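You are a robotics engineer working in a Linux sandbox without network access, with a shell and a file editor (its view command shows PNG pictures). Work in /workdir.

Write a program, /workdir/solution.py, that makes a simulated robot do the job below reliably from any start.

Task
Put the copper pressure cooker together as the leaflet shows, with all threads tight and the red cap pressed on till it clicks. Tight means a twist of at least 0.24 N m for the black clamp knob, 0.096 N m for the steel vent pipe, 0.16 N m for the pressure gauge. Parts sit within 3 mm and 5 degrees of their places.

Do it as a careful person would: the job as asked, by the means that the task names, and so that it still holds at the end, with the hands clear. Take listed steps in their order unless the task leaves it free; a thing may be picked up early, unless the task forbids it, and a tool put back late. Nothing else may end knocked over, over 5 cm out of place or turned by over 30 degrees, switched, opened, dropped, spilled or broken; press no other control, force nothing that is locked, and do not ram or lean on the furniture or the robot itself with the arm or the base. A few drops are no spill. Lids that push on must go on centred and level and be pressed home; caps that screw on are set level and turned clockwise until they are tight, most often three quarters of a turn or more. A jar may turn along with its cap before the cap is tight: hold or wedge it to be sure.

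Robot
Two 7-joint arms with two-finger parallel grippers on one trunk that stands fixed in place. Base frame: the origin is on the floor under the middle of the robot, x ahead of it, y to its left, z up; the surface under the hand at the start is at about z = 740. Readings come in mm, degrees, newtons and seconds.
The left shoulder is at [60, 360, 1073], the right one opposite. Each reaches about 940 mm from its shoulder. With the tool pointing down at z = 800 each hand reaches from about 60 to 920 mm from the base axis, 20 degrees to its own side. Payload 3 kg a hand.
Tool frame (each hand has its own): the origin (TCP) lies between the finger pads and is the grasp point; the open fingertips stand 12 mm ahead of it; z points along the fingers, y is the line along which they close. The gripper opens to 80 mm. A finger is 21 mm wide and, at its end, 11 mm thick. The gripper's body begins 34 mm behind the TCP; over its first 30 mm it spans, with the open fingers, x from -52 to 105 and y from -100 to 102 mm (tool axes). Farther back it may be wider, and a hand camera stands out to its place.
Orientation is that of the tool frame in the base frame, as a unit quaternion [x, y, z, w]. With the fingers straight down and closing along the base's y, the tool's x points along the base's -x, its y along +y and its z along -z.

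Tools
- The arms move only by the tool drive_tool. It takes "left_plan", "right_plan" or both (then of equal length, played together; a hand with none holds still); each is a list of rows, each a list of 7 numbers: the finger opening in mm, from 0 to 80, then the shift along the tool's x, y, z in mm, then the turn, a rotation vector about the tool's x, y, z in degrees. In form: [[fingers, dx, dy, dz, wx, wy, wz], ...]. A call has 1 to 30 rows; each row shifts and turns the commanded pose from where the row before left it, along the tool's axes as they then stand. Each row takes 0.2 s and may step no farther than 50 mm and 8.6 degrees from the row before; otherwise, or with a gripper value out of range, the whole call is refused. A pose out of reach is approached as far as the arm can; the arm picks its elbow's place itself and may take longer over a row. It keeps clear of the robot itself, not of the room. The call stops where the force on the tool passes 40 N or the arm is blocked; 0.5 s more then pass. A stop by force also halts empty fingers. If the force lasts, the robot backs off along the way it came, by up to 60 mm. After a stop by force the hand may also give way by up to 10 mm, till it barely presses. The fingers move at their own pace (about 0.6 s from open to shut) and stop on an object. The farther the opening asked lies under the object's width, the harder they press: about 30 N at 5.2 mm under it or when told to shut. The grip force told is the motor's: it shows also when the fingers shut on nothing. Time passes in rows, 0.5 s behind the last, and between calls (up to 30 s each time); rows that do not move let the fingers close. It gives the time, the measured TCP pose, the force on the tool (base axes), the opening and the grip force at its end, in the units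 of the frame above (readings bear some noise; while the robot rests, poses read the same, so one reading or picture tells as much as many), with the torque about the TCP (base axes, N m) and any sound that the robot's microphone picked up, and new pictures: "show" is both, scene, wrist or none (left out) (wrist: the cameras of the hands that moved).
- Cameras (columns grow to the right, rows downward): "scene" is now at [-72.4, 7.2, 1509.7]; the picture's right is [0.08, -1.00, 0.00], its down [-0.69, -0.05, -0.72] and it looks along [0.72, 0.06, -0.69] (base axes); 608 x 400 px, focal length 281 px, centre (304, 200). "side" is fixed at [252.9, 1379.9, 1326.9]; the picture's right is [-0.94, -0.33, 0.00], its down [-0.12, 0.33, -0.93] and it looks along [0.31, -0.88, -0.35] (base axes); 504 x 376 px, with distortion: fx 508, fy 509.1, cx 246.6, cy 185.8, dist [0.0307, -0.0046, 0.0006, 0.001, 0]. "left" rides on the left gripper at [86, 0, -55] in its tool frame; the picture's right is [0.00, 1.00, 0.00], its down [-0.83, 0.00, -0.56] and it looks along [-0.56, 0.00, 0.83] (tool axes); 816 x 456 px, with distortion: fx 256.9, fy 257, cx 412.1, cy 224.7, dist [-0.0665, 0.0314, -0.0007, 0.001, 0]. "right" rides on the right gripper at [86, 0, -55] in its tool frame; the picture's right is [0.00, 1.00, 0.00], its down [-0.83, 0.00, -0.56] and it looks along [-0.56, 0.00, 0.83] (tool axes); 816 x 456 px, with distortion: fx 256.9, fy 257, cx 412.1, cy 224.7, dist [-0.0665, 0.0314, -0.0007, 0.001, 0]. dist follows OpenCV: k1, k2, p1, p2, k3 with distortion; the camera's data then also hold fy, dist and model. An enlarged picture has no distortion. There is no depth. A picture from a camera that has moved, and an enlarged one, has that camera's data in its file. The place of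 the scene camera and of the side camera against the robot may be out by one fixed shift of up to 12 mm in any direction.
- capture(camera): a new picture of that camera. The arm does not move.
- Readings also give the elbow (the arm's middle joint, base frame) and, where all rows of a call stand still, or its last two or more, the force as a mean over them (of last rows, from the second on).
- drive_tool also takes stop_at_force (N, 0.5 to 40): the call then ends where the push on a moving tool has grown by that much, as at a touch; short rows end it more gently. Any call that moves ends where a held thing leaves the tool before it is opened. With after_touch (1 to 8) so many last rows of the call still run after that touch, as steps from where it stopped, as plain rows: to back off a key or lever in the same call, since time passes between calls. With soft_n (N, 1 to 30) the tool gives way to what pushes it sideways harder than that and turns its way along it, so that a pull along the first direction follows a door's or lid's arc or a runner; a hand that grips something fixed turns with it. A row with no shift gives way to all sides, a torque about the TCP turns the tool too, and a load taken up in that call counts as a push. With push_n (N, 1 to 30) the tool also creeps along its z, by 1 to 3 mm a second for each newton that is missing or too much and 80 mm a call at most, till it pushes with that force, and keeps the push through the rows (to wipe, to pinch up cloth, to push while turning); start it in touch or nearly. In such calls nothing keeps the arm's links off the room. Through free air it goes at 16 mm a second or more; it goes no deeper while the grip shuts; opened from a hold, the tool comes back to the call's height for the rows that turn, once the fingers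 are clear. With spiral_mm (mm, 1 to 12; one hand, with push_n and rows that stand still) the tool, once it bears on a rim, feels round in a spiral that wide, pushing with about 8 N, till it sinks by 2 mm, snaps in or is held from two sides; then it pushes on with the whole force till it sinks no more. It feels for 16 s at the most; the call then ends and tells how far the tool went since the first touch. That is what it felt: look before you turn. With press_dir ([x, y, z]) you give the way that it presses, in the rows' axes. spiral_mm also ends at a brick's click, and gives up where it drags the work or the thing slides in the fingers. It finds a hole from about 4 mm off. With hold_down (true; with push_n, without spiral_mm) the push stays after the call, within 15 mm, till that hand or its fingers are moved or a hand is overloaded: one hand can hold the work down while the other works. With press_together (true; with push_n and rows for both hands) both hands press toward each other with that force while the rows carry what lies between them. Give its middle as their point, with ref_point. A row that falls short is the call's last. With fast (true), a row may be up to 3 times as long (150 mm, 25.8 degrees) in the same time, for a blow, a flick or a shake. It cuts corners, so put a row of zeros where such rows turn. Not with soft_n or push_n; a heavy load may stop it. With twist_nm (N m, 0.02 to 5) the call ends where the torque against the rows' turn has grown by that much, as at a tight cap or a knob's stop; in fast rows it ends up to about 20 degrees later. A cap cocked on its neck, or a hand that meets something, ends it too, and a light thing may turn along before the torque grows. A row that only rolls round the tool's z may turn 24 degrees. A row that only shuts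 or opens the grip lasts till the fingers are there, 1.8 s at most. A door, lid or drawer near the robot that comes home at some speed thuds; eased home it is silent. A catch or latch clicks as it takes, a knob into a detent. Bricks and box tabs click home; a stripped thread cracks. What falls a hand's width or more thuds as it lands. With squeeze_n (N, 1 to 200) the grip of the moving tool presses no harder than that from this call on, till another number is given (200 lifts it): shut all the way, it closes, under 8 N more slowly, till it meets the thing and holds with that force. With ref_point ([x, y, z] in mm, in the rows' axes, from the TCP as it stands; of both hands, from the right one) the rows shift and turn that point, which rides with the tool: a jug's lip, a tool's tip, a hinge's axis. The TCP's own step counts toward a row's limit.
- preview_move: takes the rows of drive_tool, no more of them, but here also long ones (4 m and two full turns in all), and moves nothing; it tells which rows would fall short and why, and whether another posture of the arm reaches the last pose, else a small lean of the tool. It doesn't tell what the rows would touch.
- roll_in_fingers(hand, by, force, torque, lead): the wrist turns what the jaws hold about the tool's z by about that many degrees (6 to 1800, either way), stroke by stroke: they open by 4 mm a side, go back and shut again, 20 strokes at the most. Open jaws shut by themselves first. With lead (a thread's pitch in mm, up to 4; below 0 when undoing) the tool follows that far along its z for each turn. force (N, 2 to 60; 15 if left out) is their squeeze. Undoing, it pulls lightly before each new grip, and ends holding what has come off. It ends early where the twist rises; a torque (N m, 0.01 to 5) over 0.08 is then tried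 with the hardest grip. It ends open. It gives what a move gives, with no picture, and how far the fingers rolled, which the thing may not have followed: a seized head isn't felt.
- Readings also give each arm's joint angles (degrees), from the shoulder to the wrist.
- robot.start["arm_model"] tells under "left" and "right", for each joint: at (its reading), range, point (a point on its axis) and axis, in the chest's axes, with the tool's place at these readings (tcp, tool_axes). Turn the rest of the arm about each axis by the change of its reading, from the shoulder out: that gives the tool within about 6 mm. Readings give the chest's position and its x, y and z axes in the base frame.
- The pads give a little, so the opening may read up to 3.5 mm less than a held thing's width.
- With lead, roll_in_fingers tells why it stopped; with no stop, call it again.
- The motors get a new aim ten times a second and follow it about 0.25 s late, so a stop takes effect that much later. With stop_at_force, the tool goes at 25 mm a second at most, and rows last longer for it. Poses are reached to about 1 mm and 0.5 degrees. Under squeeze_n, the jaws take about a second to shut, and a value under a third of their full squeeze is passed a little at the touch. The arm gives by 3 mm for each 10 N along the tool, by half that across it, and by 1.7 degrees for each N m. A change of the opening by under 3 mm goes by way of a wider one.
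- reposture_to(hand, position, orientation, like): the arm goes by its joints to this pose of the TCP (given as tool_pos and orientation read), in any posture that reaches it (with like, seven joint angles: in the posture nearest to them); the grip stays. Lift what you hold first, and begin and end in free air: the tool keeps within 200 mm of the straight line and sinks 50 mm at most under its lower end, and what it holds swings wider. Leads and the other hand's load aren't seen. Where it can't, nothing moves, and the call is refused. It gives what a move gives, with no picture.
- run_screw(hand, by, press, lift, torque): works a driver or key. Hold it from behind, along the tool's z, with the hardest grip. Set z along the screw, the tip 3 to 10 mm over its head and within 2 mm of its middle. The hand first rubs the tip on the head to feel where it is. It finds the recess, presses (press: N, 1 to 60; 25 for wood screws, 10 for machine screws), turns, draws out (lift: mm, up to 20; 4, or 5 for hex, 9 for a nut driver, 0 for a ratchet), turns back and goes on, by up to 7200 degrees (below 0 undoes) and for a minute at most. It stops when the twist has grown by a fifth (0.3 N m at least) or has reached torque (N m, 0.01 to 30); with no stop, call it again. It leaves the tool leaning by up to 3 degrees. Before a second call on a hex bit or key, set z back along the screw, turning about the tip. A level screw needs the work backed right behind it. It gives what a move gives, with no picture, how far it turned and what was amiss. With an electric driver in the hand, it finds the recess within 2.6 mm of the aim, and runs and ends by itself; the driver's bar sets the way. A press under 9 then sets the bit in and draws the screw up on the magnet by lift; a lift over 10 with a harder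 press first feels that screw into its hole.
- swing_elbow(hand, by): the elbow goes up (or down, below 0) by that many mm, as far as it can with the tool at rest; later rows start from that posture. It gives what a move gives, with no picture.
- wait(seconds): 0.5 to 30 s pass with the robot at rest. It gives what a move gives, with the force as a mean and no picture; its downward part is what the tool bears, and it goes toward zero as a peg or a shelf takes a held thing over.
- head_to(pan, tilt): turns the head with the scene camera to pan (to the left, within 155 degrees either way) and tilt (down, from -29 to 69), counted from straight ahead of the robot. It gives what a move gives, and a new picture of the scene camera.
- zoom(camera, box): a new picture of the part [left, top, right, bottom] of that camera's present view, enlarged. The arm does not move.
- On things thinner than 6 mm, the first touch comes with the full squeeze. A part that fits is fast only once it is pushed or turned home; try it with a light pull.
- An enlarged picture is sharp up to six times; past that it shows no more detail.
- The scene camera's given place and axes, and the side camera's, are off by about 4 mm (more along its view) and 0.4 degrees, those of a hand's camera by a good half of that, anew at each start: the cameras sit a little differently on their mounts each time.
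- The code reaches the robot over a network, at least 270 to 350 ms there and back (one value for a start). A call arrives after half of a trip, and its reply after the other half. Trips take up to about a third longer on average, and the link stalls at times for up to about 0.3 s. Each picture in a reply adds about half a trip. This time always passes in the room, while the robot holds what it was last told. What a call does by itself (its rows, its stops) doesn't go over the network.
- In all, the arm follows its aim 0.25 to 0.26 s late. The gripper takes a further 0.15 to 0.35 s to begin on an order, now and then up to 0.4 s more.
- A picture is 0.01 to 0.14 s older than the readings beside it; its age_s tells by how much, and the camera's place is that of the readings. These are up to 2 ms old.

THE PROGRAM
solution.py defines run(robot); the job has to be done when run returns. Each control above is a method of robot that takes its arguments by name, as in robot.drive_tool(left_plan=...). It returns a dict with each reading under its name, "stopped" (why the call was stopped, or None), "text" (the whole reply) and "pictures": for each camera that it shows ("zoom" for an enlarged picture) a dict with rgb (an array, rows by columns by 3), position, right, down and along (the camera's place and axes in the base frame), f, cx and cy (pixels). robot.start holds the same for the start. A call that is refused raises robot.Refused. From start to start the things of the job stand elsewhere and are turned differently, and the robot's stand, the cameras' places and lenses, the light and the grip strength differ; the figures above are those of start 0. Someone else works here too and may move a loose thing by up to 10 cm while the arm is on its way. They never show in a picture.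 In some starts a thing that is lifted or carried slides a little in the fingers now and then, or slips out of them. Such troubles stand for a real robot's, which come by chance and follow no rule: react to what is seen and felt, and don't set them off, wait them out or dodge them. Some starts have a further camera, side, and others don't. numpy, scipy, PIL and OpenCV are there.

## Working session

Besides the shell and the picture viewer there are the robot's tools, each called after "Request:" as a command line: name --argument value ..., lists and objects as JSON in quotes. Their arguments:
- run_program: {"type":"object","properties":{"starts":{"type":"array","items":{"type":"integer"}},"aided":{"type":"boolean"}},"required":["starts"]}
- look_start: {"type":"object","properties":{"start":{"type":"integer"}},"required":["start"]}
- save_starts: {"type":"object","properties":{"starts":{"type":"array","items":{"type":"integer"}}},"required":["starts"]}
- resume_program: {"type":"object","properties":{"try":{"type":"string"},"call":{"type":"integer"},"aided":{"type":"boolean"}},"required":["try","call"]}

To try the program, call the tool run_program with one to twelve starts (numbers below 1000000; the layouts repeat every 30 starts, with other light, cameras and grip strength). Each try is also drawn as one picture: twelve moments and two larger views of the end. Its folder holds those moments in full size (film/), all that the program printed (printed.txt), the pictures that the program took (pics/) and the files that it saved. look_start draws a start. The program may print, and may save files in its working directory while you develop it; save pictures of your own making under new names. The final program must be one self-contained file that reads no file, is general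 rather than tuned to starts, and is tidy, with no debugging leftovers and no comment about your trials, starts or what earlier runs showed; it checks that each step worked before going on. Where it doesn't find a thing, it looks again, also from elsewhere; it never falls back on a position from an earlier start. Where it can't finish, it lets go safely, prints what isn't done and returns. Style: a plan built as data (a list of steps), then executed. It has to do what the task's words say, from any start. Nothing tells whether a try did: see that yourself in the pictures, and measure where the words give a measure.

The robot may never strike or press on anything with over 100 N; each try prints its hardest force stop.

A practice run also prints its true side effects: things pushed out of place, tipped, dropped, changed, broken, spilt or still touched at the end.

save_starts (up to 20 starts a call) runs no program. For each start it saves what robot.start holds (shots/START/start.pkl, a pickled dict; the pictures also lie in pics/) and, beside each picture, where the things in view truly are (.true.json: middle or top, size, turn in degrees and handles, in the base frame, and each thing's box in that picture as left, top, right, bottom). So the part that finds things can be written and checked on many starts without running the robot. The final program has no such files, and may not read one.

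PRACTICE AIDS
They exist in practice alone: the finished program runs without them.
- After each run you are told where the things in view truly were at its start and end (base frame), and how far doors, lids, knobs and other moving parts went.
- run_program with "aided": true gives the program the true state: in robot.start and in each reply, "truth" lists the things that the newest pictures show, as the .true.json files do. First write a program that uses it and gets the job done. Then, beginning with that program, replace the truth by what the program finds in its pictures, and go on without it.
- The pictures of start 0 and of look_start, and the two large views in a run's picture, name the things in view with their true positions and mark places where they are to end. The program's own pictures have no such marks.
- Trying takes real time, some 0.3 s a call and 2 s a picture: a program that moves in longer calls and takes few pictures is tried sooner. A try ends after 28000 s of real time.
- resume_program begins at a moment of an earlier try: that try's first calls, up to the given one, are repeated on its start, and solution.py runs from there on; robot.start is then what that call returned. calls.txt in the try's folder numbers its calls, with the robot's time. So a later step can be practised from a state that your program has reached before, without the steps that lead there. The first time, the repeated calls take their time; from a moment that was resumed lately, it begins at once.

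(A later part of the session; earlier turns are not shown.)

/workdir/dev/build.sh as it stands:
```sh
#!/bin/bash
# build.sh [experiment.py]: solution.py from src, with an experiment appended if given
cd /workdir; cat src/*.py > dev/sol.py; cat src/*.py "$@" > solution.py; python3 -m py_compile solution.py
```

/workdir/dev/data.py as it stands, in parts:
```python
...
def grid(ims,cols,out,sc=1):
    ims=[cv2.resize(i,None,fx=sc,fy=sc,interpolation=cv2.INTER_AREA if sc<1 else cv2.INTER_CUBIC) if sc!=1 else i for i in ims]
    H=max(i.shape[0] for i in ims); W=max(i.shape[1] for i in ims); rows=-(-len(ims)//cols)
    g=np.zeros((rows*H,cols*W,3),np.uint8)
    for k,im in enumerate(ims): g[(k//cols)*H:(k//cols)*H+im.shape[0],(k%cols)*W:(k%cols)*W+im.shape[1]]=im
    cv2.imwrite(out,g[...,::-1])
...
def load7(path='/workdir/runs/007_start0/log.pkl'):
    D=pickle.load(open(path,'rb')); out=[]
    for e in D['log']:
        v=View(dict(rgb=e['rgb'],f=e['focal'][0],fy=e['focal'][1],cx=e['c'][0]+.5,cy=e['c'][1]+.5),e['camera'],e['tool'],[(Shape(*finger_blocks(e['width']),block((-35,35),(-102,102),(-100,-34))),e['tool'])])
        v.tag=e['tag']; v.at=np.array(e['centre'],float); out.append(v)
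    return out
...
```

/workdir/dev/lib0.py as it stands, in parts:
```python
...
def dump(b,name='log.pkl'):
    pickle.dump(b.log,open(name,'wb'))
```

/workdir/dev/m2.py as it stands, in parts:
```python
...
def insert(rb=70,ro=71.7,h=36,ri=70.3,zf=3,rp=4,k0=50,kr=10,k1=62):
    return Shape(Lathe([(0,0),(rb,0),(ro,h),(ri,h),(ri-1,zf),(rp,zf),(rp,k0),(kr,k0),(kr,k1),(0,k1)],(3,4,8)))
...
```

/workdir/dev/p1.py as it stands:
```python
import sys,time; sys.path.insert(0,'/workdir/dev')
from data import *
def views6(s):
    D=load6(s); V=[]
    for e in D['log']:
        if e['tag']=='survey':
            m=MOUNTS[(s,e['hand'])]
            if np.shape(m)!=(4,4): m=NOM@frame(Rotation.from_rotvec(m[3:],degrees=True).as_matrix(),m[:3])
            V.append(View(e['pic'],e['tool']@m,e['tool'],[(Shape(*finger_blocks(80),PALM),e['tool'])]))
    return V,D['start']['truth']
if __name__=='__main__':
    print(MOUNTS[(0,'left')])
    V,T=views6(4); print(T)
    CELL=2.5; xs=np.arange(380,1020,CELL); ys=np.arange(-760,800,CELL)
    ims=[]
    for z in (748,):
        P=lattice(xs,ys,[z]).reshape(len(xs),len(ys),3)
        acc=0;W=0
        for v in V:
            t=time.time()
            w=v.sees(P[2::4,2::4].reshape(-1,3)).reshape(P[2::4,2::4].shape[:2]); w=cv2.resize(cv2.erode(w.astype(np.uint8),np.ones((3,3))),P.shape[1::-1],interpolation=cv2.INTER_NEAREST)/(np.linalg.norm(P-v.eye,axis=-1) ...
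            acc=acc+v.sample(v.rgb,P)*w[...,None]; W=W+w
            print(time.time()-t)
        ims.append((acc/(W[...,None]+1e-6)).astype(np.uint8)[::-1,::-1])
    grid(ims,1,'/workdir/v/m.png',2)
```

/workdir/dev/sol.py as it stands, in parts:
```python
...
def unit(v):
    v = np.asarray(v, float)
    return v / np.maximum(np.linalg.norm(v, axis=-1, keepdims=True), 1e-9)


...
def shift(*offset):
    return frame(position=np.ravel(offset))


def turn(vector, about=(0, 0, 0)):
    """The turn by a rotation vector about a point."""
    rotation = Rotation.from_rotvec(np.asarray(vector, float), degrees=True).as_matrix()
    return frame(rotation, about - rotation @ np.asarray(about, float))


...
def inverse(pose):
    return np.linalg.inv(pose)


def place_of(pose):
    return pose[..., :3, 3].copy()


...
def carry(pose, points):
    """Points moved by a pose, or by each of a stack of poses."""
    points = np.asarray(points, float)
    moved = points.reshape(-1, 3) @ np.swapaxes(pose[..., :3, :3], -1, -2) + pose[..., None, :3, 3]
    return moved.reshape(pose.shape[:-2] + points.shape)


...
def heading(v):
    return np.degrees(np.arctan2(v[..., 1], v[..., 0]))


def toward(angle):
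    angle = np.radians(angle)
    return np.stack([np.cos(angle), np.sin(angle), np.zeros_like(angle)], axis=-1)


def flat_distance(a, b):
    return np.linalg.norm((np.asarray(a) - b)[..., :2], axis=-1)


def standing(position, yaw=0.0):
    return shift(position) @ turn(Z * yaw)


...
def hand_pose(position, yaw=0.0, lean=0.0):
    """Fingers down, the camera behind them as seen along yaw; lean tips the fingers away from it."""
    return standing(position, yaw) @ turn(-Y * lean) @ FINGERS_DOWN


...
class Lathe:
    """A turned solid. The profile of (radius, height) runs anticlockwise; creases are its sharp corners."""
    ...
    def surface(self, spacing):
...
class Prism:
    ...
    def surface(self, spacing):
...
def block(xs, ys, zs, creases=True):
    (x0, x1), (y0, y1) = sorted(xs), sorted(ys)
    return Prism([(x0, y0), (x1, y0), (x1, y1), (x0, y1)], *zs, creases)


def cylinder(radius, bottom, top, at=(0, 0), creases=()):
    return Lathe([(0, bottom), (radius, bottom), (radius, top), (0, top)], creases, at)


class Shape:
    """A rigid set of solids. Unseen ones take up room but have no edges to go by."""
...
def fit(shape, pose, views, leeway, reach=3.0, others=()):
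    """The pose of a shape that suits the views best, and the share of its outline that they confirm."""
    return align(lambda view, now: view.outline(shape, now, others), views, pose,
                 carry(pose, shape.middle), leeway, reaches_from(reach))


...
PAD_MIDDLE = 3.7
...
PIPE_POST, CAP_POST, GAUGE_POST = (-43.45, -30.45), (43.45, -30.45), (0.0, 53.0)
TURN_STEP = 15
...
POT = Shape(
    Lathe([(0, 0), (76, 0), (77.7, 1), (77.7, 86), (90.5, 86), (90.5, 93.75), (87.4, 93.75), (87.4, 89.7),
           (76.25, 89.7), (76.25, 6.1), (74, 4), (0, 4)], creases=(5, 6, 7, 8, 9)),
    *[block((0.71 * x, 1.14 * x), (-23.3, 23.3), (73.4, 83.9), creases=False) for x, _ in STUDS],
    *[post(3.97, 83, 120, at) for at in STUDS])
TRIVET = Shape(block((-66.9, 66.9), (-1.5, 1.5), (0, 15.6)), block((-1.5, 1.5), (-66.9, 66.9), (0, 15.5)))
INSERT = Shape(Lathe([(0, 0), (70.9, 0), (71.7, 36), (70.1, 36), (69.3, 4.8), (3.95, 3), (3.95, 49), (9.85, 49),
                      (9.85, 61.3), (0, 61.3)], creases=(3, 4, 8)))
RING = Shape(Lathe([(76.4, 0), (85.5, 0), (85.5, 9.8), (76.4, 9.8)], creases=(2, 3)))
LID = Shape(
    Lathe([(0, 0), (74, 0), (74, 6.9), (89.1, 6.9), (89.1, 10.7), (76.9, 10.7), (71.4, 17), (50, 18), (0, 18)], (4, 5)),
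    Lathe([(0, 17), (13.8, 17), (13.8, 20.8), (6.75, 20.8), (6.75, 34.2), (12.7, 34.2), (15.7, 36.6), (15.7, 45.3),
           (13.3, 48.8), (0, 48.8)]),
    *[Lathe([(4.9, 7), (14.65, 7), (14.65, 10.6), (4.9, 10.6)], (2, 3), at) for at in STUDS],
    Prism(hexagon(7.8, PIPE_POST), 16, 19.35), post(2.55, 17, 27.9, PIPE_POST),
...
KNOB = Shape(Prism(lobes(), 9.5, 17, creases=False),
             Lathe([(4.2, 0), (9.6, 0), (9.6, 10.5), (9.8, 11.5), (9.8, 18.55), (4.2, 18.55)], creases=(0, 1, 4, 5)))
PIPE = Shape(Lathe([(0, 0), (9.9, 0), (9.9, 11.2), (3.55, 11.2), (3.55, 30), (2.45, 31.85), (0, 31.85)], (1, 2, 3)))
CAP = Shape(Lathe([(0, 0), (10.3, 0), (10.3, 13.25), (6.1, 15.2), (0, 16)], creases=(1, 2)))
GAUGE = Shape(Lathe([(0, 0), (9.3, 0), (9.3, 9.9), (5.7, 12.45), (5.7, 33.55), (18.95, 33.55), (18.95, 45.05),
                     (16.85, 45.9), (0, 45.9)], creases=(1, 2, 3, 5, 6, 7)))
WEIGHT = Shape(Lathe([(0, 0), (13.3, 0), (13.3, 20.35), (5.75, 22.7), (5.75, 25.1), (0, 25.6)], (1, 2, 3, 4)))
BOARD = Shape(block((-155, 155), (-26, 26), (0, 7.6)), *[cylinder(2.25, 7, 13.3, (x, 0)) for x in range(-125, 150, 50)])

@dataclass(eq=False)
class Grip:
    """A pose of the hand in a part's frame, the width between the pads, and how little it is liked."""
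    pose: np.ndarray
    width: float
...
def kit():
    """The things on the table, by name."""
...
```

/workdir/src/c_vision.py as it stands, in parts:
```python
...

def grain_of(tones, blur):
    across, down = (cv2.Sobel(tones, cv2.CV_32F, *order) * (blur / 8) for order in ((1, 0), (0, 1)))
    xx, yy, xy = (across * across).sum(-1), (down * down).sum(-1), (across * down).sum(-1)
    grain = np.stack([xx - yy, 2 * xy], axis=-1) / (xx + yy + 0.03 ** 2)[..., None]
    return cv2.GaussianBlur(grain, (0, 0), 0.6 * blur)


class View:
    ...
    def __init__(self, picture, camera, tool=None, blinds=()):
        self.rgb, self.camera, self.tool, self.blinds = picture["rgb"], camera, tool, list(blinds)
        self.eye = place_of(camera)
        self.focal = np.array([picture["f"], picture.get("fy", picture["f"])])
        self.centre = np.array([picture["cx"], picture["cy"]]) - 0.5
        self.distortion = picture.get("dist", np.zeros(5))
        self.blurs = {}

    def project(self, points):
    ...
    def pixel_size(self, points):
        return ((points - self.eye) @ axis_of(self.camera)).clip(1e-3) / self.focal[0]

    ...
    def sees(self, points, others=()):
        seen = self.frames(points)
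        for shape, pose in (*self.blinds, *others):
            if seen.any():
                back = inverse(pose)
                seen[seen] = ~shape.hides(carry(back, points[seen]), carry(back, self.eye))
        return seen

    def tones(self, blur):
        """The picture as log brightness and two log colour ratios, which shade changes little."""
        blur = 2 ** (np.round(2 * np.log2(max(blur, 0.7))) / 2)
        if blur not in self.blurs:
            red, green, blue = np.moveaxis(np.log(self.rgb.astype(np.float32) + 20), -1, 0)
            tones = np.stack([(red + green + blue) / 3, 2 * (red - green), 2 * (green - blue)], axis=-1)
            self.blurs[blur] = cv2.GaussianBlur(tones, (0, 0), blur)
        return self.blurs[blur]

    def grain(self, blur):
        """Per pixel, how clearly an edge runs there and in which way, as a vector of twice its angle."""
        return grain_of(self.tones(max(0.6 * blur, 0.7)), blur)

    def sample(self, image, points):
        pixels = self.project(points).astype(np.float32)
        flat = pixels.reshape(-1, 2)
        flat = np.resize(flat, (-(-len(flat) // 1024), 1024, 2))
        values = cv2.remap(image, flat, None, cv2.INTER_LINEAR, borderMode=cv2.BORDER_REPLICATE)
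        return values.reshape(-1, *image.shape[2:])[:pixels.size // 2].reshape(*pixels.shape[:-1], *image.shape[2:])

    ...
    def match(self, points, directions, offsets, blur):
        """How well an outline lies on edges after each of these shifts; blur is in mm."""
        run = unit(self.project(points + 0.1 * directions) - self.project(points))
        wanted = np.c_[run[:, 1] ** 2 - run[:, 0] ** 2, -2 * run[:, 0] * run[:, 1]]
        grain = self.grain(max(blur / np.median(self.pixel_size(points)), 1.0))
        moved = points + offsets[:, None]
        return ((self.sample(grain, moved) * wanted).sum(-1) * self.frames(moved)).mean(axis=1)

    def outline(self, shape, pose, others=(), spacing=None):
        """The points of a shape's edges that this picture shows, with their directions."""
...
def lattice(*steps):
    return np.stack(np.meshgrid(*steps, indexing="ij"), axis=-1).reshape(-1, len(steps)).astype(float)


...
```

View /workdir/v/m2.png

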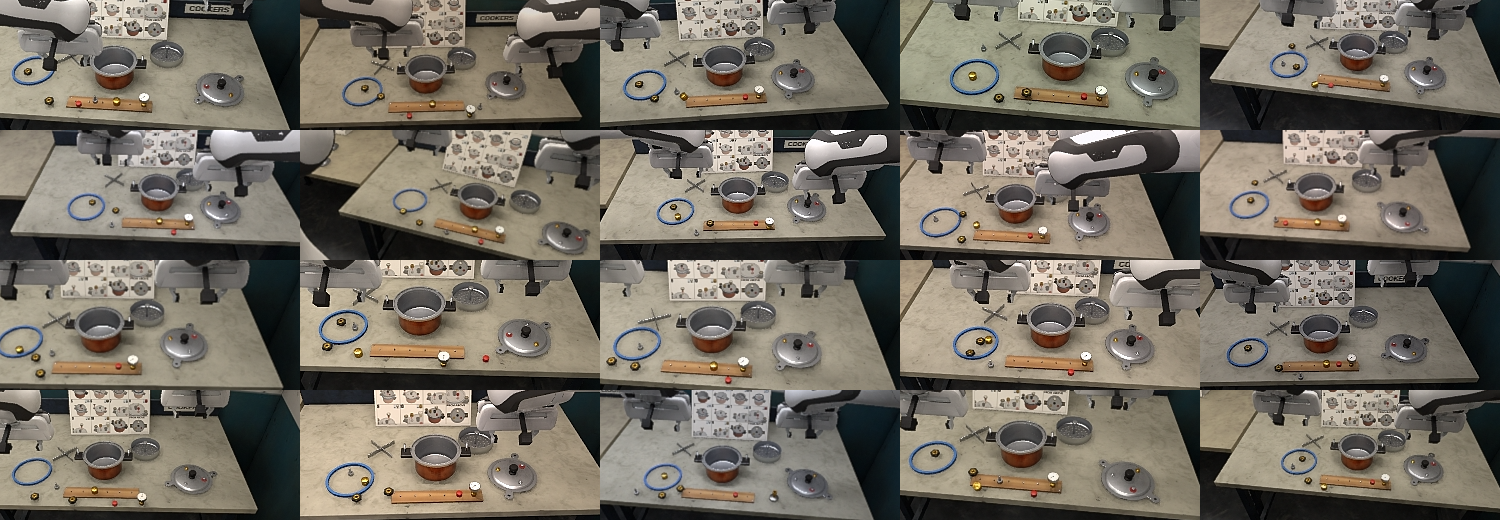

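```bash
cd /workdir; python3 - <<'E'
import re
p='src/c_vision.py'; s=open(p).read()
s=s.replace('''def grain_of(tones, blur):
''','''LOGARITHMS = np.log(np.arange(256, dtype=np.float32) + 20)
TONES_OF_COLOURS = np.array([[1 / 3, 1 / 3, 1 / 3], [2, -2, 0], [0, 2, -2]], np.float32)


def grain_of(tones, blur):
    """Per pixel, how clearly an edge runs there and in which way, as a vector of twice its angle."""
''')
s=s.replace('''        self.blurs = {}
''','''        self.kept = {}
''')
a=s.index('    def tones(self, blur):'); b=s.index('    def sample(self')
s=s[:a]+'''    def tones(self, blur):
        """The picture as log brightness and two log colour ratios, which shade changes little."""
        blur = 2 ** (np.round(2 * np.log2(max(blur, 0.7))) / 2)
        if blur not in self.kept:
            self.kept = {blur: cv2.GaussianBlur(cv2.transform(LOGARITHMS[self.rgb], TONES_OF_COLOURS), (0, 0), blur)}
        return self.kept[blur]

    def grain(self, blur):
        blur = 2 ** (np.round(2 * np.log2(max(blur, 1.0))) / 2)
        if ("grain", blur) not in self.kept:
            self.kept = {("grain", blur): grain_of(self.tones(0.6 * blur), blur)}
        return self.kept["grain", blur]

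'''+s[b:]
s=s.replace('''self.grain(max(blur / np.median(self.pixel_size(points)), 1.0))''','''self.grain(blur / np.median(self.pixel_size(points)))''')
s=s.replace('''(across * across).sum(-1), (down * down).sum(-1), (across * down).sum(-1)''','''(np.einsum("ijk,ijk->ij", a, b) for a, b in ((across, across), (down, down), (across, down)))''')
open(p,'w').write(s)
E
cat > src/h_plan_view.py <<'E'


# ---------------------------------------------------------------------------------------------
# The table from above
# ---------------------------------------------------------------------------------------------

CELL = 2.5


class PlanView:
    """A map of the table top, put together from several views."""

    def __init__(self, views, table):
        xs, ys = np.arange(440, 1120, CELL), np.arange(-760, 800, CELL)
        self.views, self.cells = views, lattice(xs, ys, [table]).reshape(len(xs), len(ys), 3)

    def layers(self, heights, others=()):
        """For each view, its tones at these heights over the cells, and how much each counts."""
        points = self.cells + np.multiply.outer(heights, Z)
        for view in self.views:
            distance = np.linalg.norm(points - view.eye, axis=-1)
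            seen = distance < 560
            seen[seen] = view.sees(points[seen] + 0.3 * Z, others)
            weight = ndimage.binary_erosion(seen, np.ones((3, 3))) * (300 / distance) ** 4
            yield view.sample(view.tones(0.8), points), weight.astype(np.float32)

    @staticmethod
    def blend(layers):
        total, weights = 0.0, 0.0
        for values, weight in layers:
            weight = weight.reshape(weight.shape + (1,) * (values.ndim - 2))
            total, weights = total + values * weight, weights + weight
        return total / (weights + 0.02)

    def peaks(self, scores, count, apart):
        """The cells with the highest scores, no two of them near each other."""
        scores, found = scores.copy(), []
        for _ in range(count):
            cell = np.unravel_index(scores.argmax(), scores.shape)
            found.append(cell)
            scores[flat_distance(self.cells, self.cells[cell]) < apart] = -np.inf
        return found

    def guesses(self, shape, level, yaws):
        """Upright poses at which a large shape's edges of that level suit the map best."""
        grain = self.blend((grain_of(cv2.GaussianBlur(tones, (0, 0), 0.7), 1.3), weight) for tones, weight in self.layers(level))
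        points, directions, _ = shape.outline(np.array([1.0, 1.0, 3000.0]), CELL, lambda edge: np.abs(edge[:, 2] - level) < 7)
        half = int(shape.size / 2 / CELL) + 1
        best, best_yaw = np.full(grain.shape[:2], -1.0), np.zeros(grain.shape[:2])
        for yaw in yaws:
            template = np.zeros((2 * half + 1, 2 * half + 1, 2), np.float32)
            row, column = np.round(carry(turn(Z * yaw), points)[:, :2] / CELL + half).astype(int).T
            np.add.at(template, (row, column), toward(2 * (heading(directions) + yaw))[:, :2] * [1, -1] / len(points))
            scores = sum(cv2.filter2D(grain[..., i], -1, template[..., i], borderType=cv2.BORDER_CONSTANT) for i in (0, 1))
            best, best_yaw = np.maximum(best, scores), np.where(scores > best, yaw, best_yaw)
        self.dbg=best,grain
        return [standing(self.cells[cell], best_yaw[cell]) for cell in self.peaks(best, 3, 40)]
E
dev/build.sh; cat > dev/p2.py <<'E'
from p1 import *
NAMES={'pot':'pot','trivet':'trivet','insert':'insert','ring':'ring','lid':'lid'}
L={'pot':(89,np.arange(0,180,6)),'insert':(36,[0]),'trivet':(15.6,np.arange(0,90,4)),'lid':(12,np.arange(0,180,6)),'ring':(9.8,[0]),'board':(7.6,np.arange(0,180,2.))}
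K=kit()
for s in (0,1,2,3,4,17):
    V,T=views6(s); pv=PlanView(V,740); T={t['name'].split()[-1]:t for t in T}
    for n,(lv,yaws) in L.items():
        t=time.time(); G=pv.guesses(K[n].shape,lv,yaws); b=pv.dbg[0]
        tt=T.get(n,{}); 
        print(s,n,tt.get('centre',[0,0])[:2],tt.get('yaw'),[(*place_of(g)[:2].tolist(),round(float(heading(g[:3,0]))),round(float(b[c]),2)) for g,c in zip(G,pv.peaks(b,3,40))],round(time.time()-t,1))
E
python3 dev/p2.py
```

```text
0 pot [740.0, 146.0] -90.0 [(740.0, 145.0, 90, 0.78), (675.0, -222.5, 132, 0.31), (715.0, 455.0, 162, 0.29)] 3.3
0 insert [883.0, -63.0] -103.0 [(740.0, 475.0, 0, 0.84), (880.0, -62.5, 0, 0.84), (695.0, -257.5, 0, 0.65)] 1.6
0 trivet [851.0, 349.0] -47.0 [(847.5, 350.0, 44, 0.63), (525.0, -317.5, 88, 0.5), (737.5, 755.0, 88, 0.45)] 1.9
0 lid [701.0, -266.0] 127.0 [(750.0, 482.5, 126, 0.73), (700.0, -265.0, 126, 0.7), (735.0, 142.5, 96, 0.43)] 3.3
0 ring [752.0, 483.0] -65.0 [(750.0, 482.5, 0, 0.97), (707.5, -267.5, 0, 0.68), (737.5, 147.5, 0, 0.59)] 1.6
0 board [0, 0] None [(592.5, 145.0, 90, 0.66), (592.5, 185.0, 90, 0.51), (592.5, 95.0, 90, 0.46)] 5.9
1 pot [740.0, 4.0] -90.0 [(740.0, 5.0, 90, 0.78), (667.5, 272.5, 156, 0.35), (682.5, -322.5, 120, 0.31)] 3.9
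1 insert [890.0, -174.0] -70.0 [(887.5, -175.0, 0, 0.83), (682.5, 277.5, 0, 0.77), (705.0, -350.0, 0, 0.66)] 1.8
1 trivet [855.0, 217.0] -29.0 [(852.5, 215.0, 64, 0.64), (737.5, 612.5, 88, 0.53), (525.0, -460.0, 88, 0.5)] 2.5
1 lid [710.0, -353.0] 131.0 [(710.0, -352.5, 132, 0.74), (690.0, 285.0, 66, 0.72), (735.0, 0.0, 96, 0.43)] 3.2
1 ring [690.0, 284.0] -91.0 [(690.0, 285.0, 0, 0.94), (715.0, -355.0, 0, 0.7), (737.5, 7.5, 0, 0.58)] 1.8
1 board [0, 0] None [(592.5, 5.0, 90, 0.71), (592.5, -45.0, 90, 0.51), (592.5, 52.5, 90, 0.5)] 5.4
2 pot [776.0, -31.0] -90.0 [(775.0, -30.0, 90, 0.78), (735.0, -30.0, 84, 0.29), (702.5, -305.0, 156, 0.29)] 2.9
2 insert [921.0, -201.0] -90.0 [(730.0, 290.0, 0, 0.84), (917.5, -202.5, 0, 0.81), (722.5, -312.5, 0, 0.7)] 1.4
2 trivet [895.0, 178.0] -53.0 [(892.5, 177.5, 40, 0.64), (770.0, 577.5, 88, 0.54), (560.0, -497.5, 88, 0.5)] 1.9
2 lid [728.0, -317.0] -23.0 [(727.5, -317.5, 156, 0.77), (740.0, 297.5, 30, 0.75), (767.5, -32.5, 90, 0.43)] 2.7
2 ring [741.0, 298.0] -105.0 [(740.0, 297.5, 0, 0.97), (732.5, -315.0, 0, 0.73), (772.5, -30.0, 0, 0.58)] 1.5
2 board [0, 0] None [(627.5, -32.5, 90, 0.65), (630.0, 7.5, 88, 0.53), (580.0, -30.0, 90, 0.48)] 5.1
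3 pot [740.0, 4.0] -90.0 [(740.0, 5.0, 90, 0.79), (640.0, 292.5, 150, 0.37), (692.5, -285.0, 174, 0.29)] 3.4
3 insert [885.0, -166.0] -90.0 [(882.5, -165.0, 0, 0.83), (645.0, 305.0, 0, 0.8), (697.5, -297.5, 0, 0.68)] 1.6
3 trivet [861.0, 225.0] -41.0 [(857.5, 225.0, 48, 0.63), (737.5, 612.5, 88, 0.52), (525.0, -462.5, 88, 0.5)] 2.2
3 lid [703.0, -303.0] -14.0 [(650.0, 310.0, 174, 0.74), (702.5, -302.5, 168, 0.74), (735.0, 2.5, 96, 0.43)] 2.9
3 ring [652.0, 312.0] -83.0 [(652.5, 312.5, 0, 0.97), (707.5, -305.0, 0, 0.72), (737.5, 7.5, 0, 0.59)] 1.6
3 board [0, 0] None [(592.5, 5.0, 90, 0.66), (592.5, 52.5, 90, 0.49), (592.5, -45.0, 90, 0.49)] 5.2
4 pot [776.0, 40.0] -90.0 [(775.0, 40.0, 90, 0.77), (677.5, 327.5, 12, 0.36), (735.0, 40.0, 84, 0.29)] 2.9
4 insert [921.0, -130.0] -90.0 [(917.5, -130.0, 0, 0.8), (690.0, 337.5, 0, 0.79), (720.0, -265.0, 0, 0.68)] 1.4
4 trivet [871.0, 245.0] -45.0 [(867.5, 245.0, 44, 0.63), (770.0, 647.5, 88, 0.53), (560.0, -427.5, 88, 0.5)] 2.0
4 lid [726.0, -270.0] -17.0 [(725.0, -270.0, 162, 0.76), (697.5, 342.5, 144, 0.73), (767.5, 37.5, 90, 0.43)] 2.4
4 ring [698.0, 344.0] -73.0 [(697.5, 342.5, 0, 0.97), (730.0, -275.0, 0, 0.71), (772.5, 40.0, 0, 0.57)] 1.2
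4 board [0, 0] None [(627.5, 40.0, 90, 0.66), (630.0, 90.0, 90, 0.5), (580.0, 22.5, 90, 0.48)] 5.2
17 pot [740.0, 146.0] -90.0 [(740.0, 145.0, 90, 0.78), (660.0, 405.0, 0, 0.36), (680.0, -207.5, 42, 0.32)] 3.3
17 insert [895.0, -63.0] -122.0 [(892.5, -62.5, 0, 0.83), (672.5, 412.5, 0, 0.77), (697.5, -237.5, 0, 0.69)] 1.5
17 trivet [891.0, 372.0] -43.0 [(887.5, 372.5, 48, 0.67), (527.5, -317.5, 88, 0.49), (737.5, 755.0, 88, 0.46)] 1.7
17 lid [702.0, -243.0] -134.0 [(680.0, 415.0, 126, 0.73), (702.5, -242.5, 48, 0.72), (732.5, 145.0, 90, 0.44)] 2.2
17 ring [681.0, 415.0] -88.0 [(680.0, 415.0, 0, 0.97), (707.5, -247.5, 0, 0.71), (735.0, 145.0, 0, 0.58)] 1.1
17 board [0, 0] None [(592.5, 145.0, 90, 0.7), (592.5, 185.0, 90, 0.54), (592.5, 95.0, 90, 0.51)] 4.0
```

```bash
cd /workdir; sed -i 's/half = int(shape.size \/ 2 \/ CELL) + 1/half = int(flat_distance(points, 0).max() \/ CELL) + 2/' src/h_plan_view.py; dev/build.sh; cat > dev/p3.py <<'E'
from p1 import *
L={'pot':(89,np.arange(0,180,6)),'ring':(9.8,[0]),'lid':(12,np.arange(0,180,6)),'insert':(36,[0]),'trivet':(15.6,np.arange(0,90,4)),'board':(7.6,np.arange(0,180,3.))}
out={}
for s in (0,1,2,3,4,17):
    K=kit(); V,T=views6(s); pv=PlanView(V,740); T={t['name'].split()[-1]:t for t in T}; found=[]
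    for n,(lv,yaws) in L.items():
        t=time.time(); G=pv.guesses(K[n].shape,lv,yaws); t1=time.time()
        G=[g for g in G if all(flat_distance(place_of(g),place_of(p))>70 for _,p in found)]
        g=G[0]; near=sorted(V,key=lambda v:np.linalg.norm(v.eye-place_of(g)))[:4]
        R=[]
        for gg in ([g,g@turn(Z*180)] if n=='lid' else [g]):
            P,sup=fit(K[n].shape,gg,near,(4,4,.5,.3,.3,4),5,found); R.append((sup,P))
            tt=T.get(n,{}); print(s,n,tt.get('centre',[0,0])[:2],tt.get('yaw'),place_of(P),round(heading(P[:3,0]),1),round(sup,2),round(t1-t,1),round(time.time()-t1,1))
        found.append((K[n].shape,max(R,key=lambda r:r[0])[1]))
    out[s]={n:f[1] for n,f in zip(L,found)}
pickle.dump(out,open('/workdir/dev/big6.pkl','wb'))
E
python3 dev/p3.py
```

```text
0 pot [740.0, 146.0] -90.0 [739.99 145.49 739.18] 89.9 0.64 2.8 0.7
0 ring [752.0, 483.0] -65.0 [751.72 483.04 739.51] 0.0 0.72 1.4 0.3
0 lid [701.0, -266.0] 127.0 [ 701.13 -266.26  739.78] 127.1 0.66 2.5 1.0
0 lid [701.0, -266.0] 127.0 [ 701.13 -266.28  739.85] -52.9 0.51 2.5 1.9
0 insert [883.0, -63.0] -103.0 [883.12 -63.15 739.81] -0.0 0.62 1.5 0.4
0 trivet [851.0, 349.0] -47.0 [850.76 349.4  740.08] 42.7 0.49 2.4 0.4
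0 board [0, 0] None [593.19 145.53 739.72] 89.9 0.78 4.0 0.5
1 pot [740.0, 4.0] -90.0 [739.46   4.22 739.62] 90.0 0.66 2.6 0.7
1 ring [690.0, 284.0] -91.0 [690.19 283.59 739.88] 0.0 0.82 1.4 0.2
1 lid [710.0, -353.0] 131.0 [ 709.4  -353.27  740.02] 130.6 0.68 2.6 1.1
1 lid [710.0, -353.0] 131.0 [ 709.39 -353.25  740.02] -49.3 0.54 2.6 2.2
1 insert [890.0, -174.0] -70.0 [ 889.58 -174.52  740.05] -0.0 0.59 1.6 0.5
1 trivet [855.0, 217.0] -29.0 [855.05 216.26 739.99] 61.4 0.59 2.5 0.4
1 board [0, 0] None [592.71   4.29 739.84] 90.0 0.82 4.3 0.6
2 pot [776.0, -31.0] -90.0 [775.05 -30.93 739.75] 90.0 0.66 3.1 0.9
2 ring [741.0, 298.0] -105.0 [740.62 298.51 739.92] -0.0 0.9 1.7 0.4
2 lid [728.0, -317.0] -23.0 [ 728.14 -316.47  740.26] 157.4 0.62 3.0 1.1
2 lid [728.0, -317.0] -23.0 [ 728.13 -316.49  740.21] -22.6 0.77 3.0 2.1
2 insert [921.0, -201.0] -90.0 [ 920.7  -201.18  740.16] 0.0 0.65 1.4 0.4
2 trivet [895.0, 178.0] -53.0 [894.32 178.19 739.81] 37.6 0.6 2.0 0.4
2 board [0, 0] None [628.73 -30.7  739.43] 89.9 0.75 4.1 0.6
3 pot [740.0, 4.0] -90.0 [739.79   4.56 739.97] 90.1 0.63 3.1 0.8
3 ring [652.0, 312.0] -83.0 [652.04 312.17 739.82] 0.0 0.74 1.5 0.3
3 lid [703.0, -303.0] -14.0 [ 702.85 -303.13  740.45] 165.8 0.56 2.9 1.2
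3 lid [703.0, -303.0] -14.0 [ 702.81 -303.14  740.44] -14.2 0.7 2.9 2.2
3 insert [885.0, -166.0] -90.0 [ 885.19 -165.85  739.9 ] -0.0 0.6 1.4 0.4
3 trivet [861.0, 225.0] -41.0 [860.09 225.16 740.24] 49.0 0.49 2.3 0.4
3 board [0, 0] None [592.99   4.64 740.15] 90.0 0.78 3.9 0.6
4 pot [776.0, 40.0] -90.0 [775.19  39.36 739.57] 89.6 0.58 2.7 0.8
4 ring [698.0, 344.0] -73.0 [697.98 343.69 739.8 ] 0.0 0.84 1.5 0.4
4 lid [726.0, -270.0] -17.0 [ 726.25 -270.34  740.11] 163.6 0.57 2.5 1.0
4 lid [726.0, -270.0] -17.0 [ 726.26 -270.36  740.03] -16.6 0.68 2.5 1.9
4 insert [921.0, -130.0] -90.0 [ 920.82 -130.83  739.9 ] -0.0 0.59 1.4 0.4
4 trivet [871.0, 245.0] -45.0 [870.01 244.58 739.79] 45.0 0.58 2.2 0.4
4 board [0, 0] None [628.56  39.62 739.52] 89.8 0.74 3.9 0.5
17 pot [740.0, 146.0] -90.0 [739.85 145.93 739.42] 90.0 0.69 2.5 0.7
17 ring [681.0, 415.0] -88.0 [681.21 415.52 740.01] -0.0 0.87 1.3 0.3
17 lid [702.0, -243.0] -134.0 [ 701.89 -243.15  739.93] 46.0 0.52 2.4 1.0
17 lid [702.0, -243.0] -134.0 [ 701.93 -243.17  739.84] -134.1 0.67 2.4 1.9
17 insert [895.0, -63.0] -122.0 [895.67 -62.75 740.24] -0.0 0.62 1.3 0.4
17 trivet [891.0, 372.0] -43.0 [890.67 372.31 739.98] 46.6 0.59 2.1 0.5
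17 board [0, 0] None [593.27 146.02 739.83] 90.0 0.84 4.5 0.5
```

```bash
cd /workdir; cat > dev/p4.py <<'E'
from p1 import *
B=pickle.load(open('/workdir/dev/big6.pkl','rb')); ims=[]
for s in (0,2,4,17):
    K=kit(); V,T=views6(s); pv=PlanView(V,740); things=[(K[n].shape,P) for n,P in B[s].items()]
    t=time.time()
    local=carry(inverse(B[s]['board']),pv.cells); on=(np.abs(local[...,:2])<[155,26]).all(-1)
    heights=on*7.9+0.5
    Ls=list(pv.layers(heights,things))
    F=[]
    for tones,w in Ls:
        sel=(w>0.3)&~on
        tb=np.median(tones[sel],axis=0)
        d=tones-tb
        if (on&(w>0)).sum()>200: bb=np.median(d[on&(w>0)],axis=0); d[on]-=bb
        else: w=w*~on; bb=None
        print(s,tb,bb)
        F.append((np.clip(np.linalg.norm(d/[0.5,0.2,0.2],axis=-1),0,1.5)/1.5,w))
    f=pv.blend(F); print(time.time()-t)
    ims.append(np.repeat((f*255).astype(np.uint8)[::-1,::-1,None],3,2))
grid(ims,2,'/workdir/v/m.png',1.25)
E
python3 dev/p4.py | awk 'NR%3==0'
```

```text
0 [5.01 0.09 0.26] None
0 [5.04 0.05 0.24] None
4.2936036586761475
2 [ 5.25 -0.03  0.16] [-0.18  0.38  0.34]
2 [4.89 0.06 0.23] [0.03 0.37 0.31]
4.10626220703125
4 [5.1  0.16 0.21] [-0.13  0.37  0.34]
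4 [5.06 0.16 0.19] [0.01 0.37 0.32]
4.083634614944458
17 [5.13 0.04 0.14] None
17 [ 4.96 -0.03  0.05] None
4.153189182281494
```

View /workdir/v/m.png

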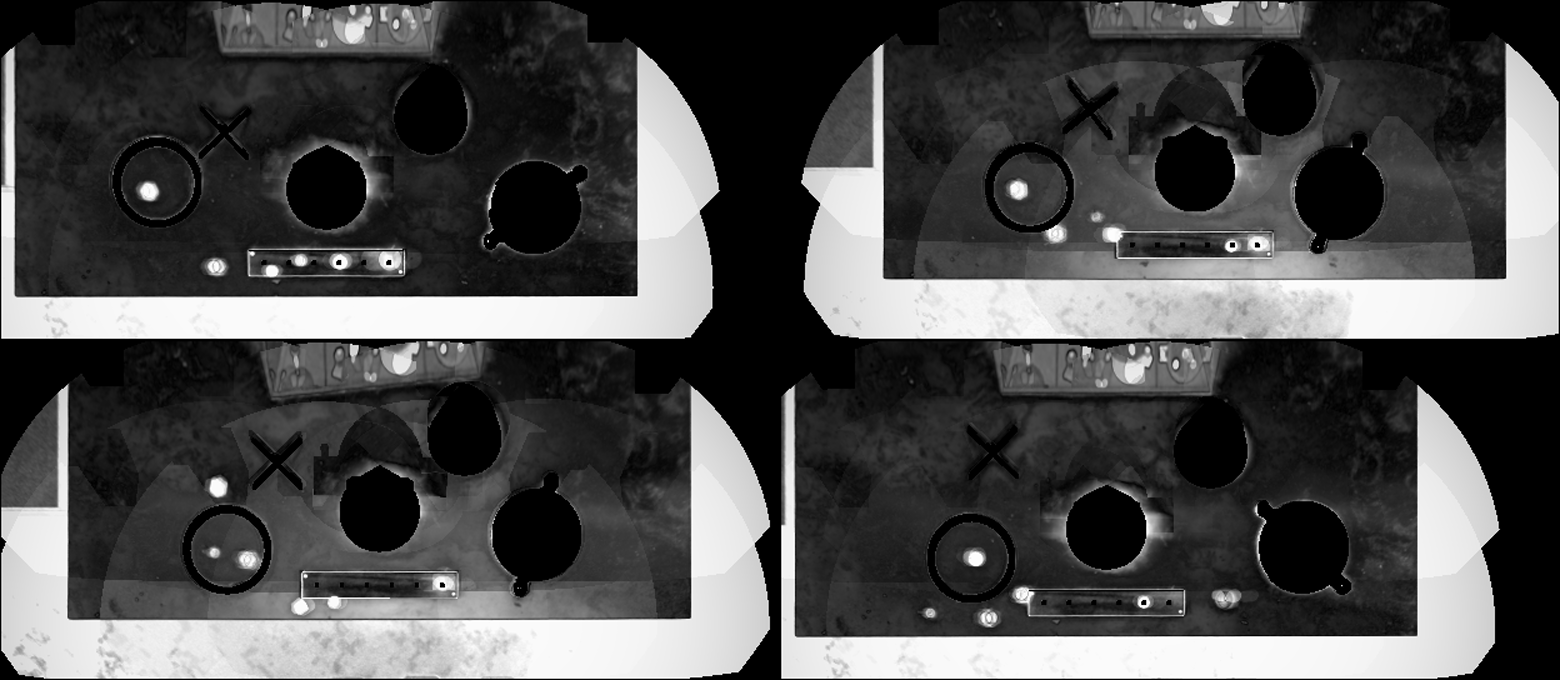

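```bash
cd /workdir; cat > dev/p5.py <<'E'
from p1 import *
ims=[]
for s in (0,4):
    V,T=views6(s); pv=PlanView(V,740)
    rgb=pv.blend((v.sample(v.rgb,pv.cells).astype(np.float32),w) for v,(t,w) in zip(V,pv.layers(0.)))
    ims.append(cv2.resize(rgb.astype(np.uint8)[::-1,::-1][:100,120:400],None,fx=2.5,fy=2.5))
    ims.append(V[1].rgb[:300,116:816])
grid(ims,2,'/workdir/v/m.png',1)
print([place_of(v.tool) for v in V])
E
python3 dev/p5.py
```

```text
[array([620.11, 370.85, 999.01]), array([762.63, 369.61, 999.7 ]), array([ 740.41,  149.89, 1001.57]), array([619.34, 150.19, 999.64]), array([ 620.24, -289.87,  996.66]), array([ 759.58, -288.83, 1000.1 ]), array([739.15, -68.8 , 999.19]), array([620.13, -67.  , 998.55])]
```

View /workdir/v/m.png

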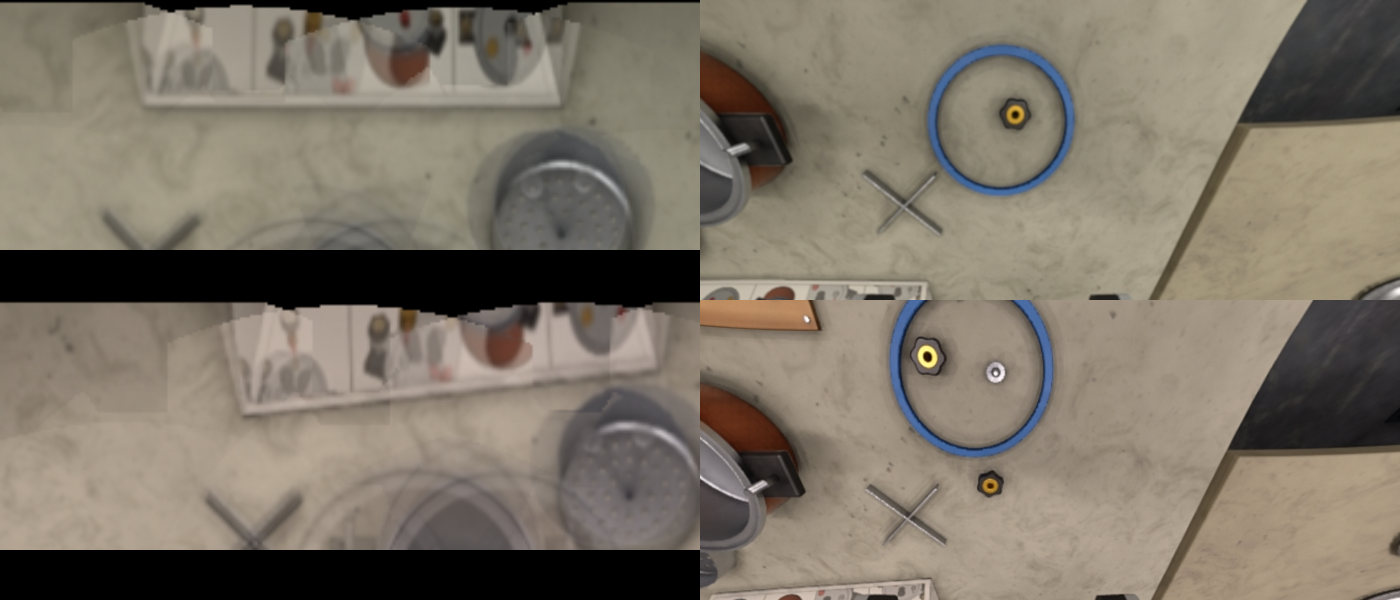

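```bash
cd /workdir; cat > dev/p6.py <<'E'
from p1 import *
import json
V=load7(); T={t['name'].split()[-1]:t for t in json.load(open('/workdir/shots/0/pics/000_scene.true.json'))['things']}
K=kit(); N={'knob':'left knob','pipe':'vent pipe'}
for v in V[::2]:
    k=v.tag.split()[-1] if isinstance(v.tag,str) else v.tag
    if k not in T: print(v.tag); continue
    p=K[N.get(k,k)]; t=T[k]
    P=standing((*v.at[:2],t['foot_top_z'][0]),t['yaw']); P,s=fit(p.shape,P,[v],(2,2,.5,.3,.3,30 if k=='knob' else 2),3)
    pts=carry(P,p.points); out=pts+0.5*unit(v.eye-pts); m=v.sees(out,[(p.shape,P)])
    tn=v.sample(v.tones(1),pts[m]); print(v.tag,round(s,2),m.sum(),*np.percentile(tn,[20,50,80],axis=0).T)
E
python3 dev/p6.py | head -50
```

```text
knob 0.74 462 [3.76 4.2  4.47] [0.09 0.11 0.33] [0.12 0.24 0.74]
knob 0.74 465 [3.73 4.17 4.46] [0.08 0.1  0.33] [0.11 0.25 0.73]
knob 0.91 411 [3.81 4.17 4.5 ] [0.08 0.1  0.15] [0.12 0.24 0.33]
knob 0.72 464 [3.73 4.1  4.39] [0.07 0.09 0.34] [0.1  0.19 0.79]
knob 0.74 462 [3.85 4.2  4.51] [0.08 0.1  0.34] [0.1  0.22 0.77]
knob 0.88 403 [3.85 4.22 4.49] [0.06 0.09 0.14] [0.09 0.19 0.33]
cap 0.86 146 [3.97 4.32 4.59] [1.45 1.97 2.09] [0.31 0.35 0.52]
cap 0.82 144 [3.95 4.15 4.38] [1.52 2.04 2.2 ] [0.28 0.33 0.5 ]
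cap 0.98 114 [4.31 4.42 4.57] [1.39 1.56 1.78] [0.21 0.28 0.44]
pipe 0.72 153 [4.54 4.67 4.76] [0.04 0.15 0.46] [0.05 0.24 0.59]
pipe 0.69 148 [4.17 4.47 4.78] [0.05 0.31 0.56] [0.06 0.37 0.77]
pipe 0.55 132 [4.59 4.95 5.36] [0.01 0.09 0.25] [0.02 0.09 0.3 ]
weight 0.88 265 [4.07 4.22 4.44] [0.45 0.61 0.88] [1.15 1.81 2.22]
weight 0.9 278 [3.85 4.07 4.29] [0.52 0.68 0.96] [1.31 1.71 2.04]
weight 0.97 195 [4.26 4.36 4.76] [0.46 0.5  0.53] [1.18 1.83 2.06]
gauge 0.85 437 [4.14 4.68 5.46] [0.07 0.09 0.54] [0.15 0.22 1.36]
gauge 0.8 387 [4.34 4.72 5.1 ] [0.08 0.1  0.51] [0.16 0.25 0.89]
stud
stud
stud
stud2
stud2
pot 0.54 939 [4.2  4.49 4.83] [0.01 0.04 0.18] [0.   0.04 0.33]
pot 0.49 962 [4.3  4.49 4.82] [0.01 0.03 0.12] [0.01 0.04 0.28]
trivet 0.66 427 [4.62 4.81 4.98] [0.05 0.06 0.08] [0.12 0.21 0.24]
trivet 0.61 426 [4.5  4.74 4.9 ] [0.04 0.06 0.08] [0.1  0.21 0.24]
ring 0.03 412 [5.03 5.1  5.14] [0.08 0.09 0.09] [0.24 0.26 0.27]
ring 0.04 394 [4.75 4.87 5.  ] [0.08 0.09 0.09] [0.24 0.26 0.28]
lid 0.64 651 [4.34 4.59 4.75] [-0.03 -0.    0.02] [0.02 0.05 0.14]
lid 0.75 669 [4.83 5.01 5.16] [-0.01  0.    0.03] [0.   0.02 0.11]
lid 0.6 758 [4.57 4.74 4.9 ] [-0.01  0.    0.03] [0.02 0.05 0.11]
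lid 0.86 733 [4.74 5.1  5.33] [-0.02 -0.01  0.01] [-0.    0.01  0.06]
lid 0.87 796 [4.69 4.95 5.33] [-0.02 -0.    0.01] [0.   0.02 0.07]
lidzoom
lidzoom
lidzoom
lidzoom
insert 0.71 936 [4.48 4.63 4.86] [-0.03 -0.    0.03] [-0.01  0.05  0.19]
```

```bash
cd /workdir; python3 - <<'E'
p='src/f_parts.py'; s=open(p).read()
s=s.replace('''             Lathe([(4.2, 0), (9.6, 0), (9.6, 10.5), (9.8, 11.5), (9.8, 18.55), (4.2, 18.55)], creases=(0, 1, 4, 5)))
''','''             Lathe([(4.2, 0), (9.6, 0), (9.6, 10.5), (9.8, 11.5), (9.8, 18.55), (4.2, 18.55)], creases=(0, 1, 4, 5)))
''')
a=s.index('\n\n@dataclass(eq=False)\nclass Grip')
s=s[:a]+'''LEAFLET = Shape(block((0, 6), (-208, 208), (0, 4)), unseen=[block((6, 120), (-208, 208), (0, 300))])
SMALL_THING = Shape(cylinder(24, 0, 46))

RED, BRASS, BLUE, BLACK, STEEL = (4.35, 1.8, 0.35), (4.4, 0.6, 1.7), (4.7, -0.9, -0.6), (4.1, 0.1, 0.2), (4.8, 0.1, 0.2)
TONE_SCATTER = (0.5, 0.5, 0.6)


@dataclass(eq=False)
class Grip:
    """A pose of the hand in a part's frame, the width between the pads, and how little it is liked."""
    pose: np.ndarray
    width: float
    cost: float


def grips(places, width, yaws=(0,), leans=(0, 8, 16, 25, 35), cost=0.0):
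    """Grips with the middle of the pads at one of the places, the first of which is the best."""
    return [Grip(hand_pose(place, yaw, lean) @ shift(0, 0, -PAD_MIDDLE), width, cost + rank + min(abs(lean), 90) / 8)
            for rank, place in enumerate(places) for yaw in yaws for lean in sorted({*leans, *-np.array(leans)})]


@dataclass(eq=False)
class Part:
    """A thing on the table.

    It looks the same after each turn by its period. A large one is searched for by its edges at one
    level; a small one may also lie on its side, at one of the given tilts. Its marks have its tone.
    Once mounted, it has the part that it sits on as its base.
    """
    name: str
    shape: Shape
    period: float
    grips: list = ()
    level: float = None
    lying: tuple = ()
    tone: tuple = None
    marks: np.ndarray = None
    pose: np.ndarray = None
    base: "Part" = None

    def __post_init__(self):
        self.points = self.shape.surface(np.clip(self.shape.size / 40, 2.5, 12))
        self.marks = self.points if self.marks is None else self.marks
        self.turns = np.array([turn(Z * angle) for angle in np.arange(0, 360, self.period)])
        self.radius = flat_distance(self.points, 0).max()

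    @property
    def root(self):
        return self.base.root if self.base else self

    def resting(self, place, tilt=0.0, yaw=0.0):
        """The pose with its middle over a place and its lowest point at that height."""
        pose = turn(Z * yaw) @ turn(Y * tilt)
        foot = carry(pose, self.shape.middle * Z) * [1, 1, 0] + Z * carry(pose, self.points)[:, 2].min()
        return shift(place - foot) @ pose


def kit():
    """The things on the table, by name."""
    any_lean = (0, 8, 16, 25, 35, 45, 55, 65, 75, 90, 105, 115, 125, 135, 145, 155, 165, 180)

    def round_grips(heights, width, yaws=(0,)):
        return grips(np.outer(heights, Z), width, yaws, any_lean)

    collar = toward(np.arange(0.0, 360, 20)) * 8.5 + [*CAP_POST, 19.5]
    parts = [
        Part("pot", POT, 180, level=89),
        Part("ring", RING, TURN_STEP, grips([(0, 81, 12.5)], 9, yaws=(0, 180)), level=9.8, tone=BLUE),
        Part("lid", LID, 360, grips([(0, 0, 41)], 31.4, range(0, 360, TURN_STEP)), level=12, tone=RED, marks=collar),
        Part("insert", INSERT, TURN_STEP, grips([(0, 0, 55)], 19.7), level=36, tone=STEEL),
        Part("trivet", TRIVET, 90, grips([(0, 0, 19.5)], 24, yaws=(45,), leans=(0,))
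             + grips([(16, 0, 19.5), (-16, 0, 19.5)], 3.5, cost=2), level=15.6),
        Part("board", BOARD, 180, level=7.6),
        Part("leaflet", LEAFLET, 360, level=2),
        *[Part(name, KNOB, 60, round_grips((16, 13), 35.8, range(0, 60, TURN_STEP)), lying=(90, 49), tone=BLACK)
          for name in ("first knob", "second knob")],
        Part("vent pipe", PIPE, TURN_STEP, round_grips((11, 14, 6), 19.8), lying=(90, 108), tone=STEEL),
        Part("cap", CAP, TURN_STEP, round_grips((11.5, 14.5, 7), 20.6), lying=(90,), tone=RED),
        Part("gauge", GAUGE, TURN_STEP, round_grips((39.5, 36.5), 37.9), lying=(74, 90), tone=STEEL),
        Part("weight", WEIGHT, TURN_STEP, round_grips((14, 18, 10), 26.6), lying=(90,), tone=BRASS)]
    return {part.name: part for part in parts}
'''
open(p,'w').write(s)
E
python3 - <<'E'
import sys; sys.path.insert(0,'/workdir/dev')
import subprocess; subprocess.run('/workdir/dev/build.sh')
from sol import *
K=kit()
for n,t in (('gauge',74),('gauge',106),('first knob',49),('first knob',131),('vent pipe',108),('vent pipe',72)):
    p=K[n]; P=p.resting(np.zeros(3),t); q=carry(P,p.points); low=p.points[q[:,2]<0.4]
    print(n,t,np.unique(low[:,2].round(1)))
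E
```

```text
gauge 74 [ 0.  33.6]
gauge 106 [45.]
first knob 49 [0.]
first knob 131 [17.]
vent pipe 108 [11.2 30. ]
vent pipe 72 [0.]
```

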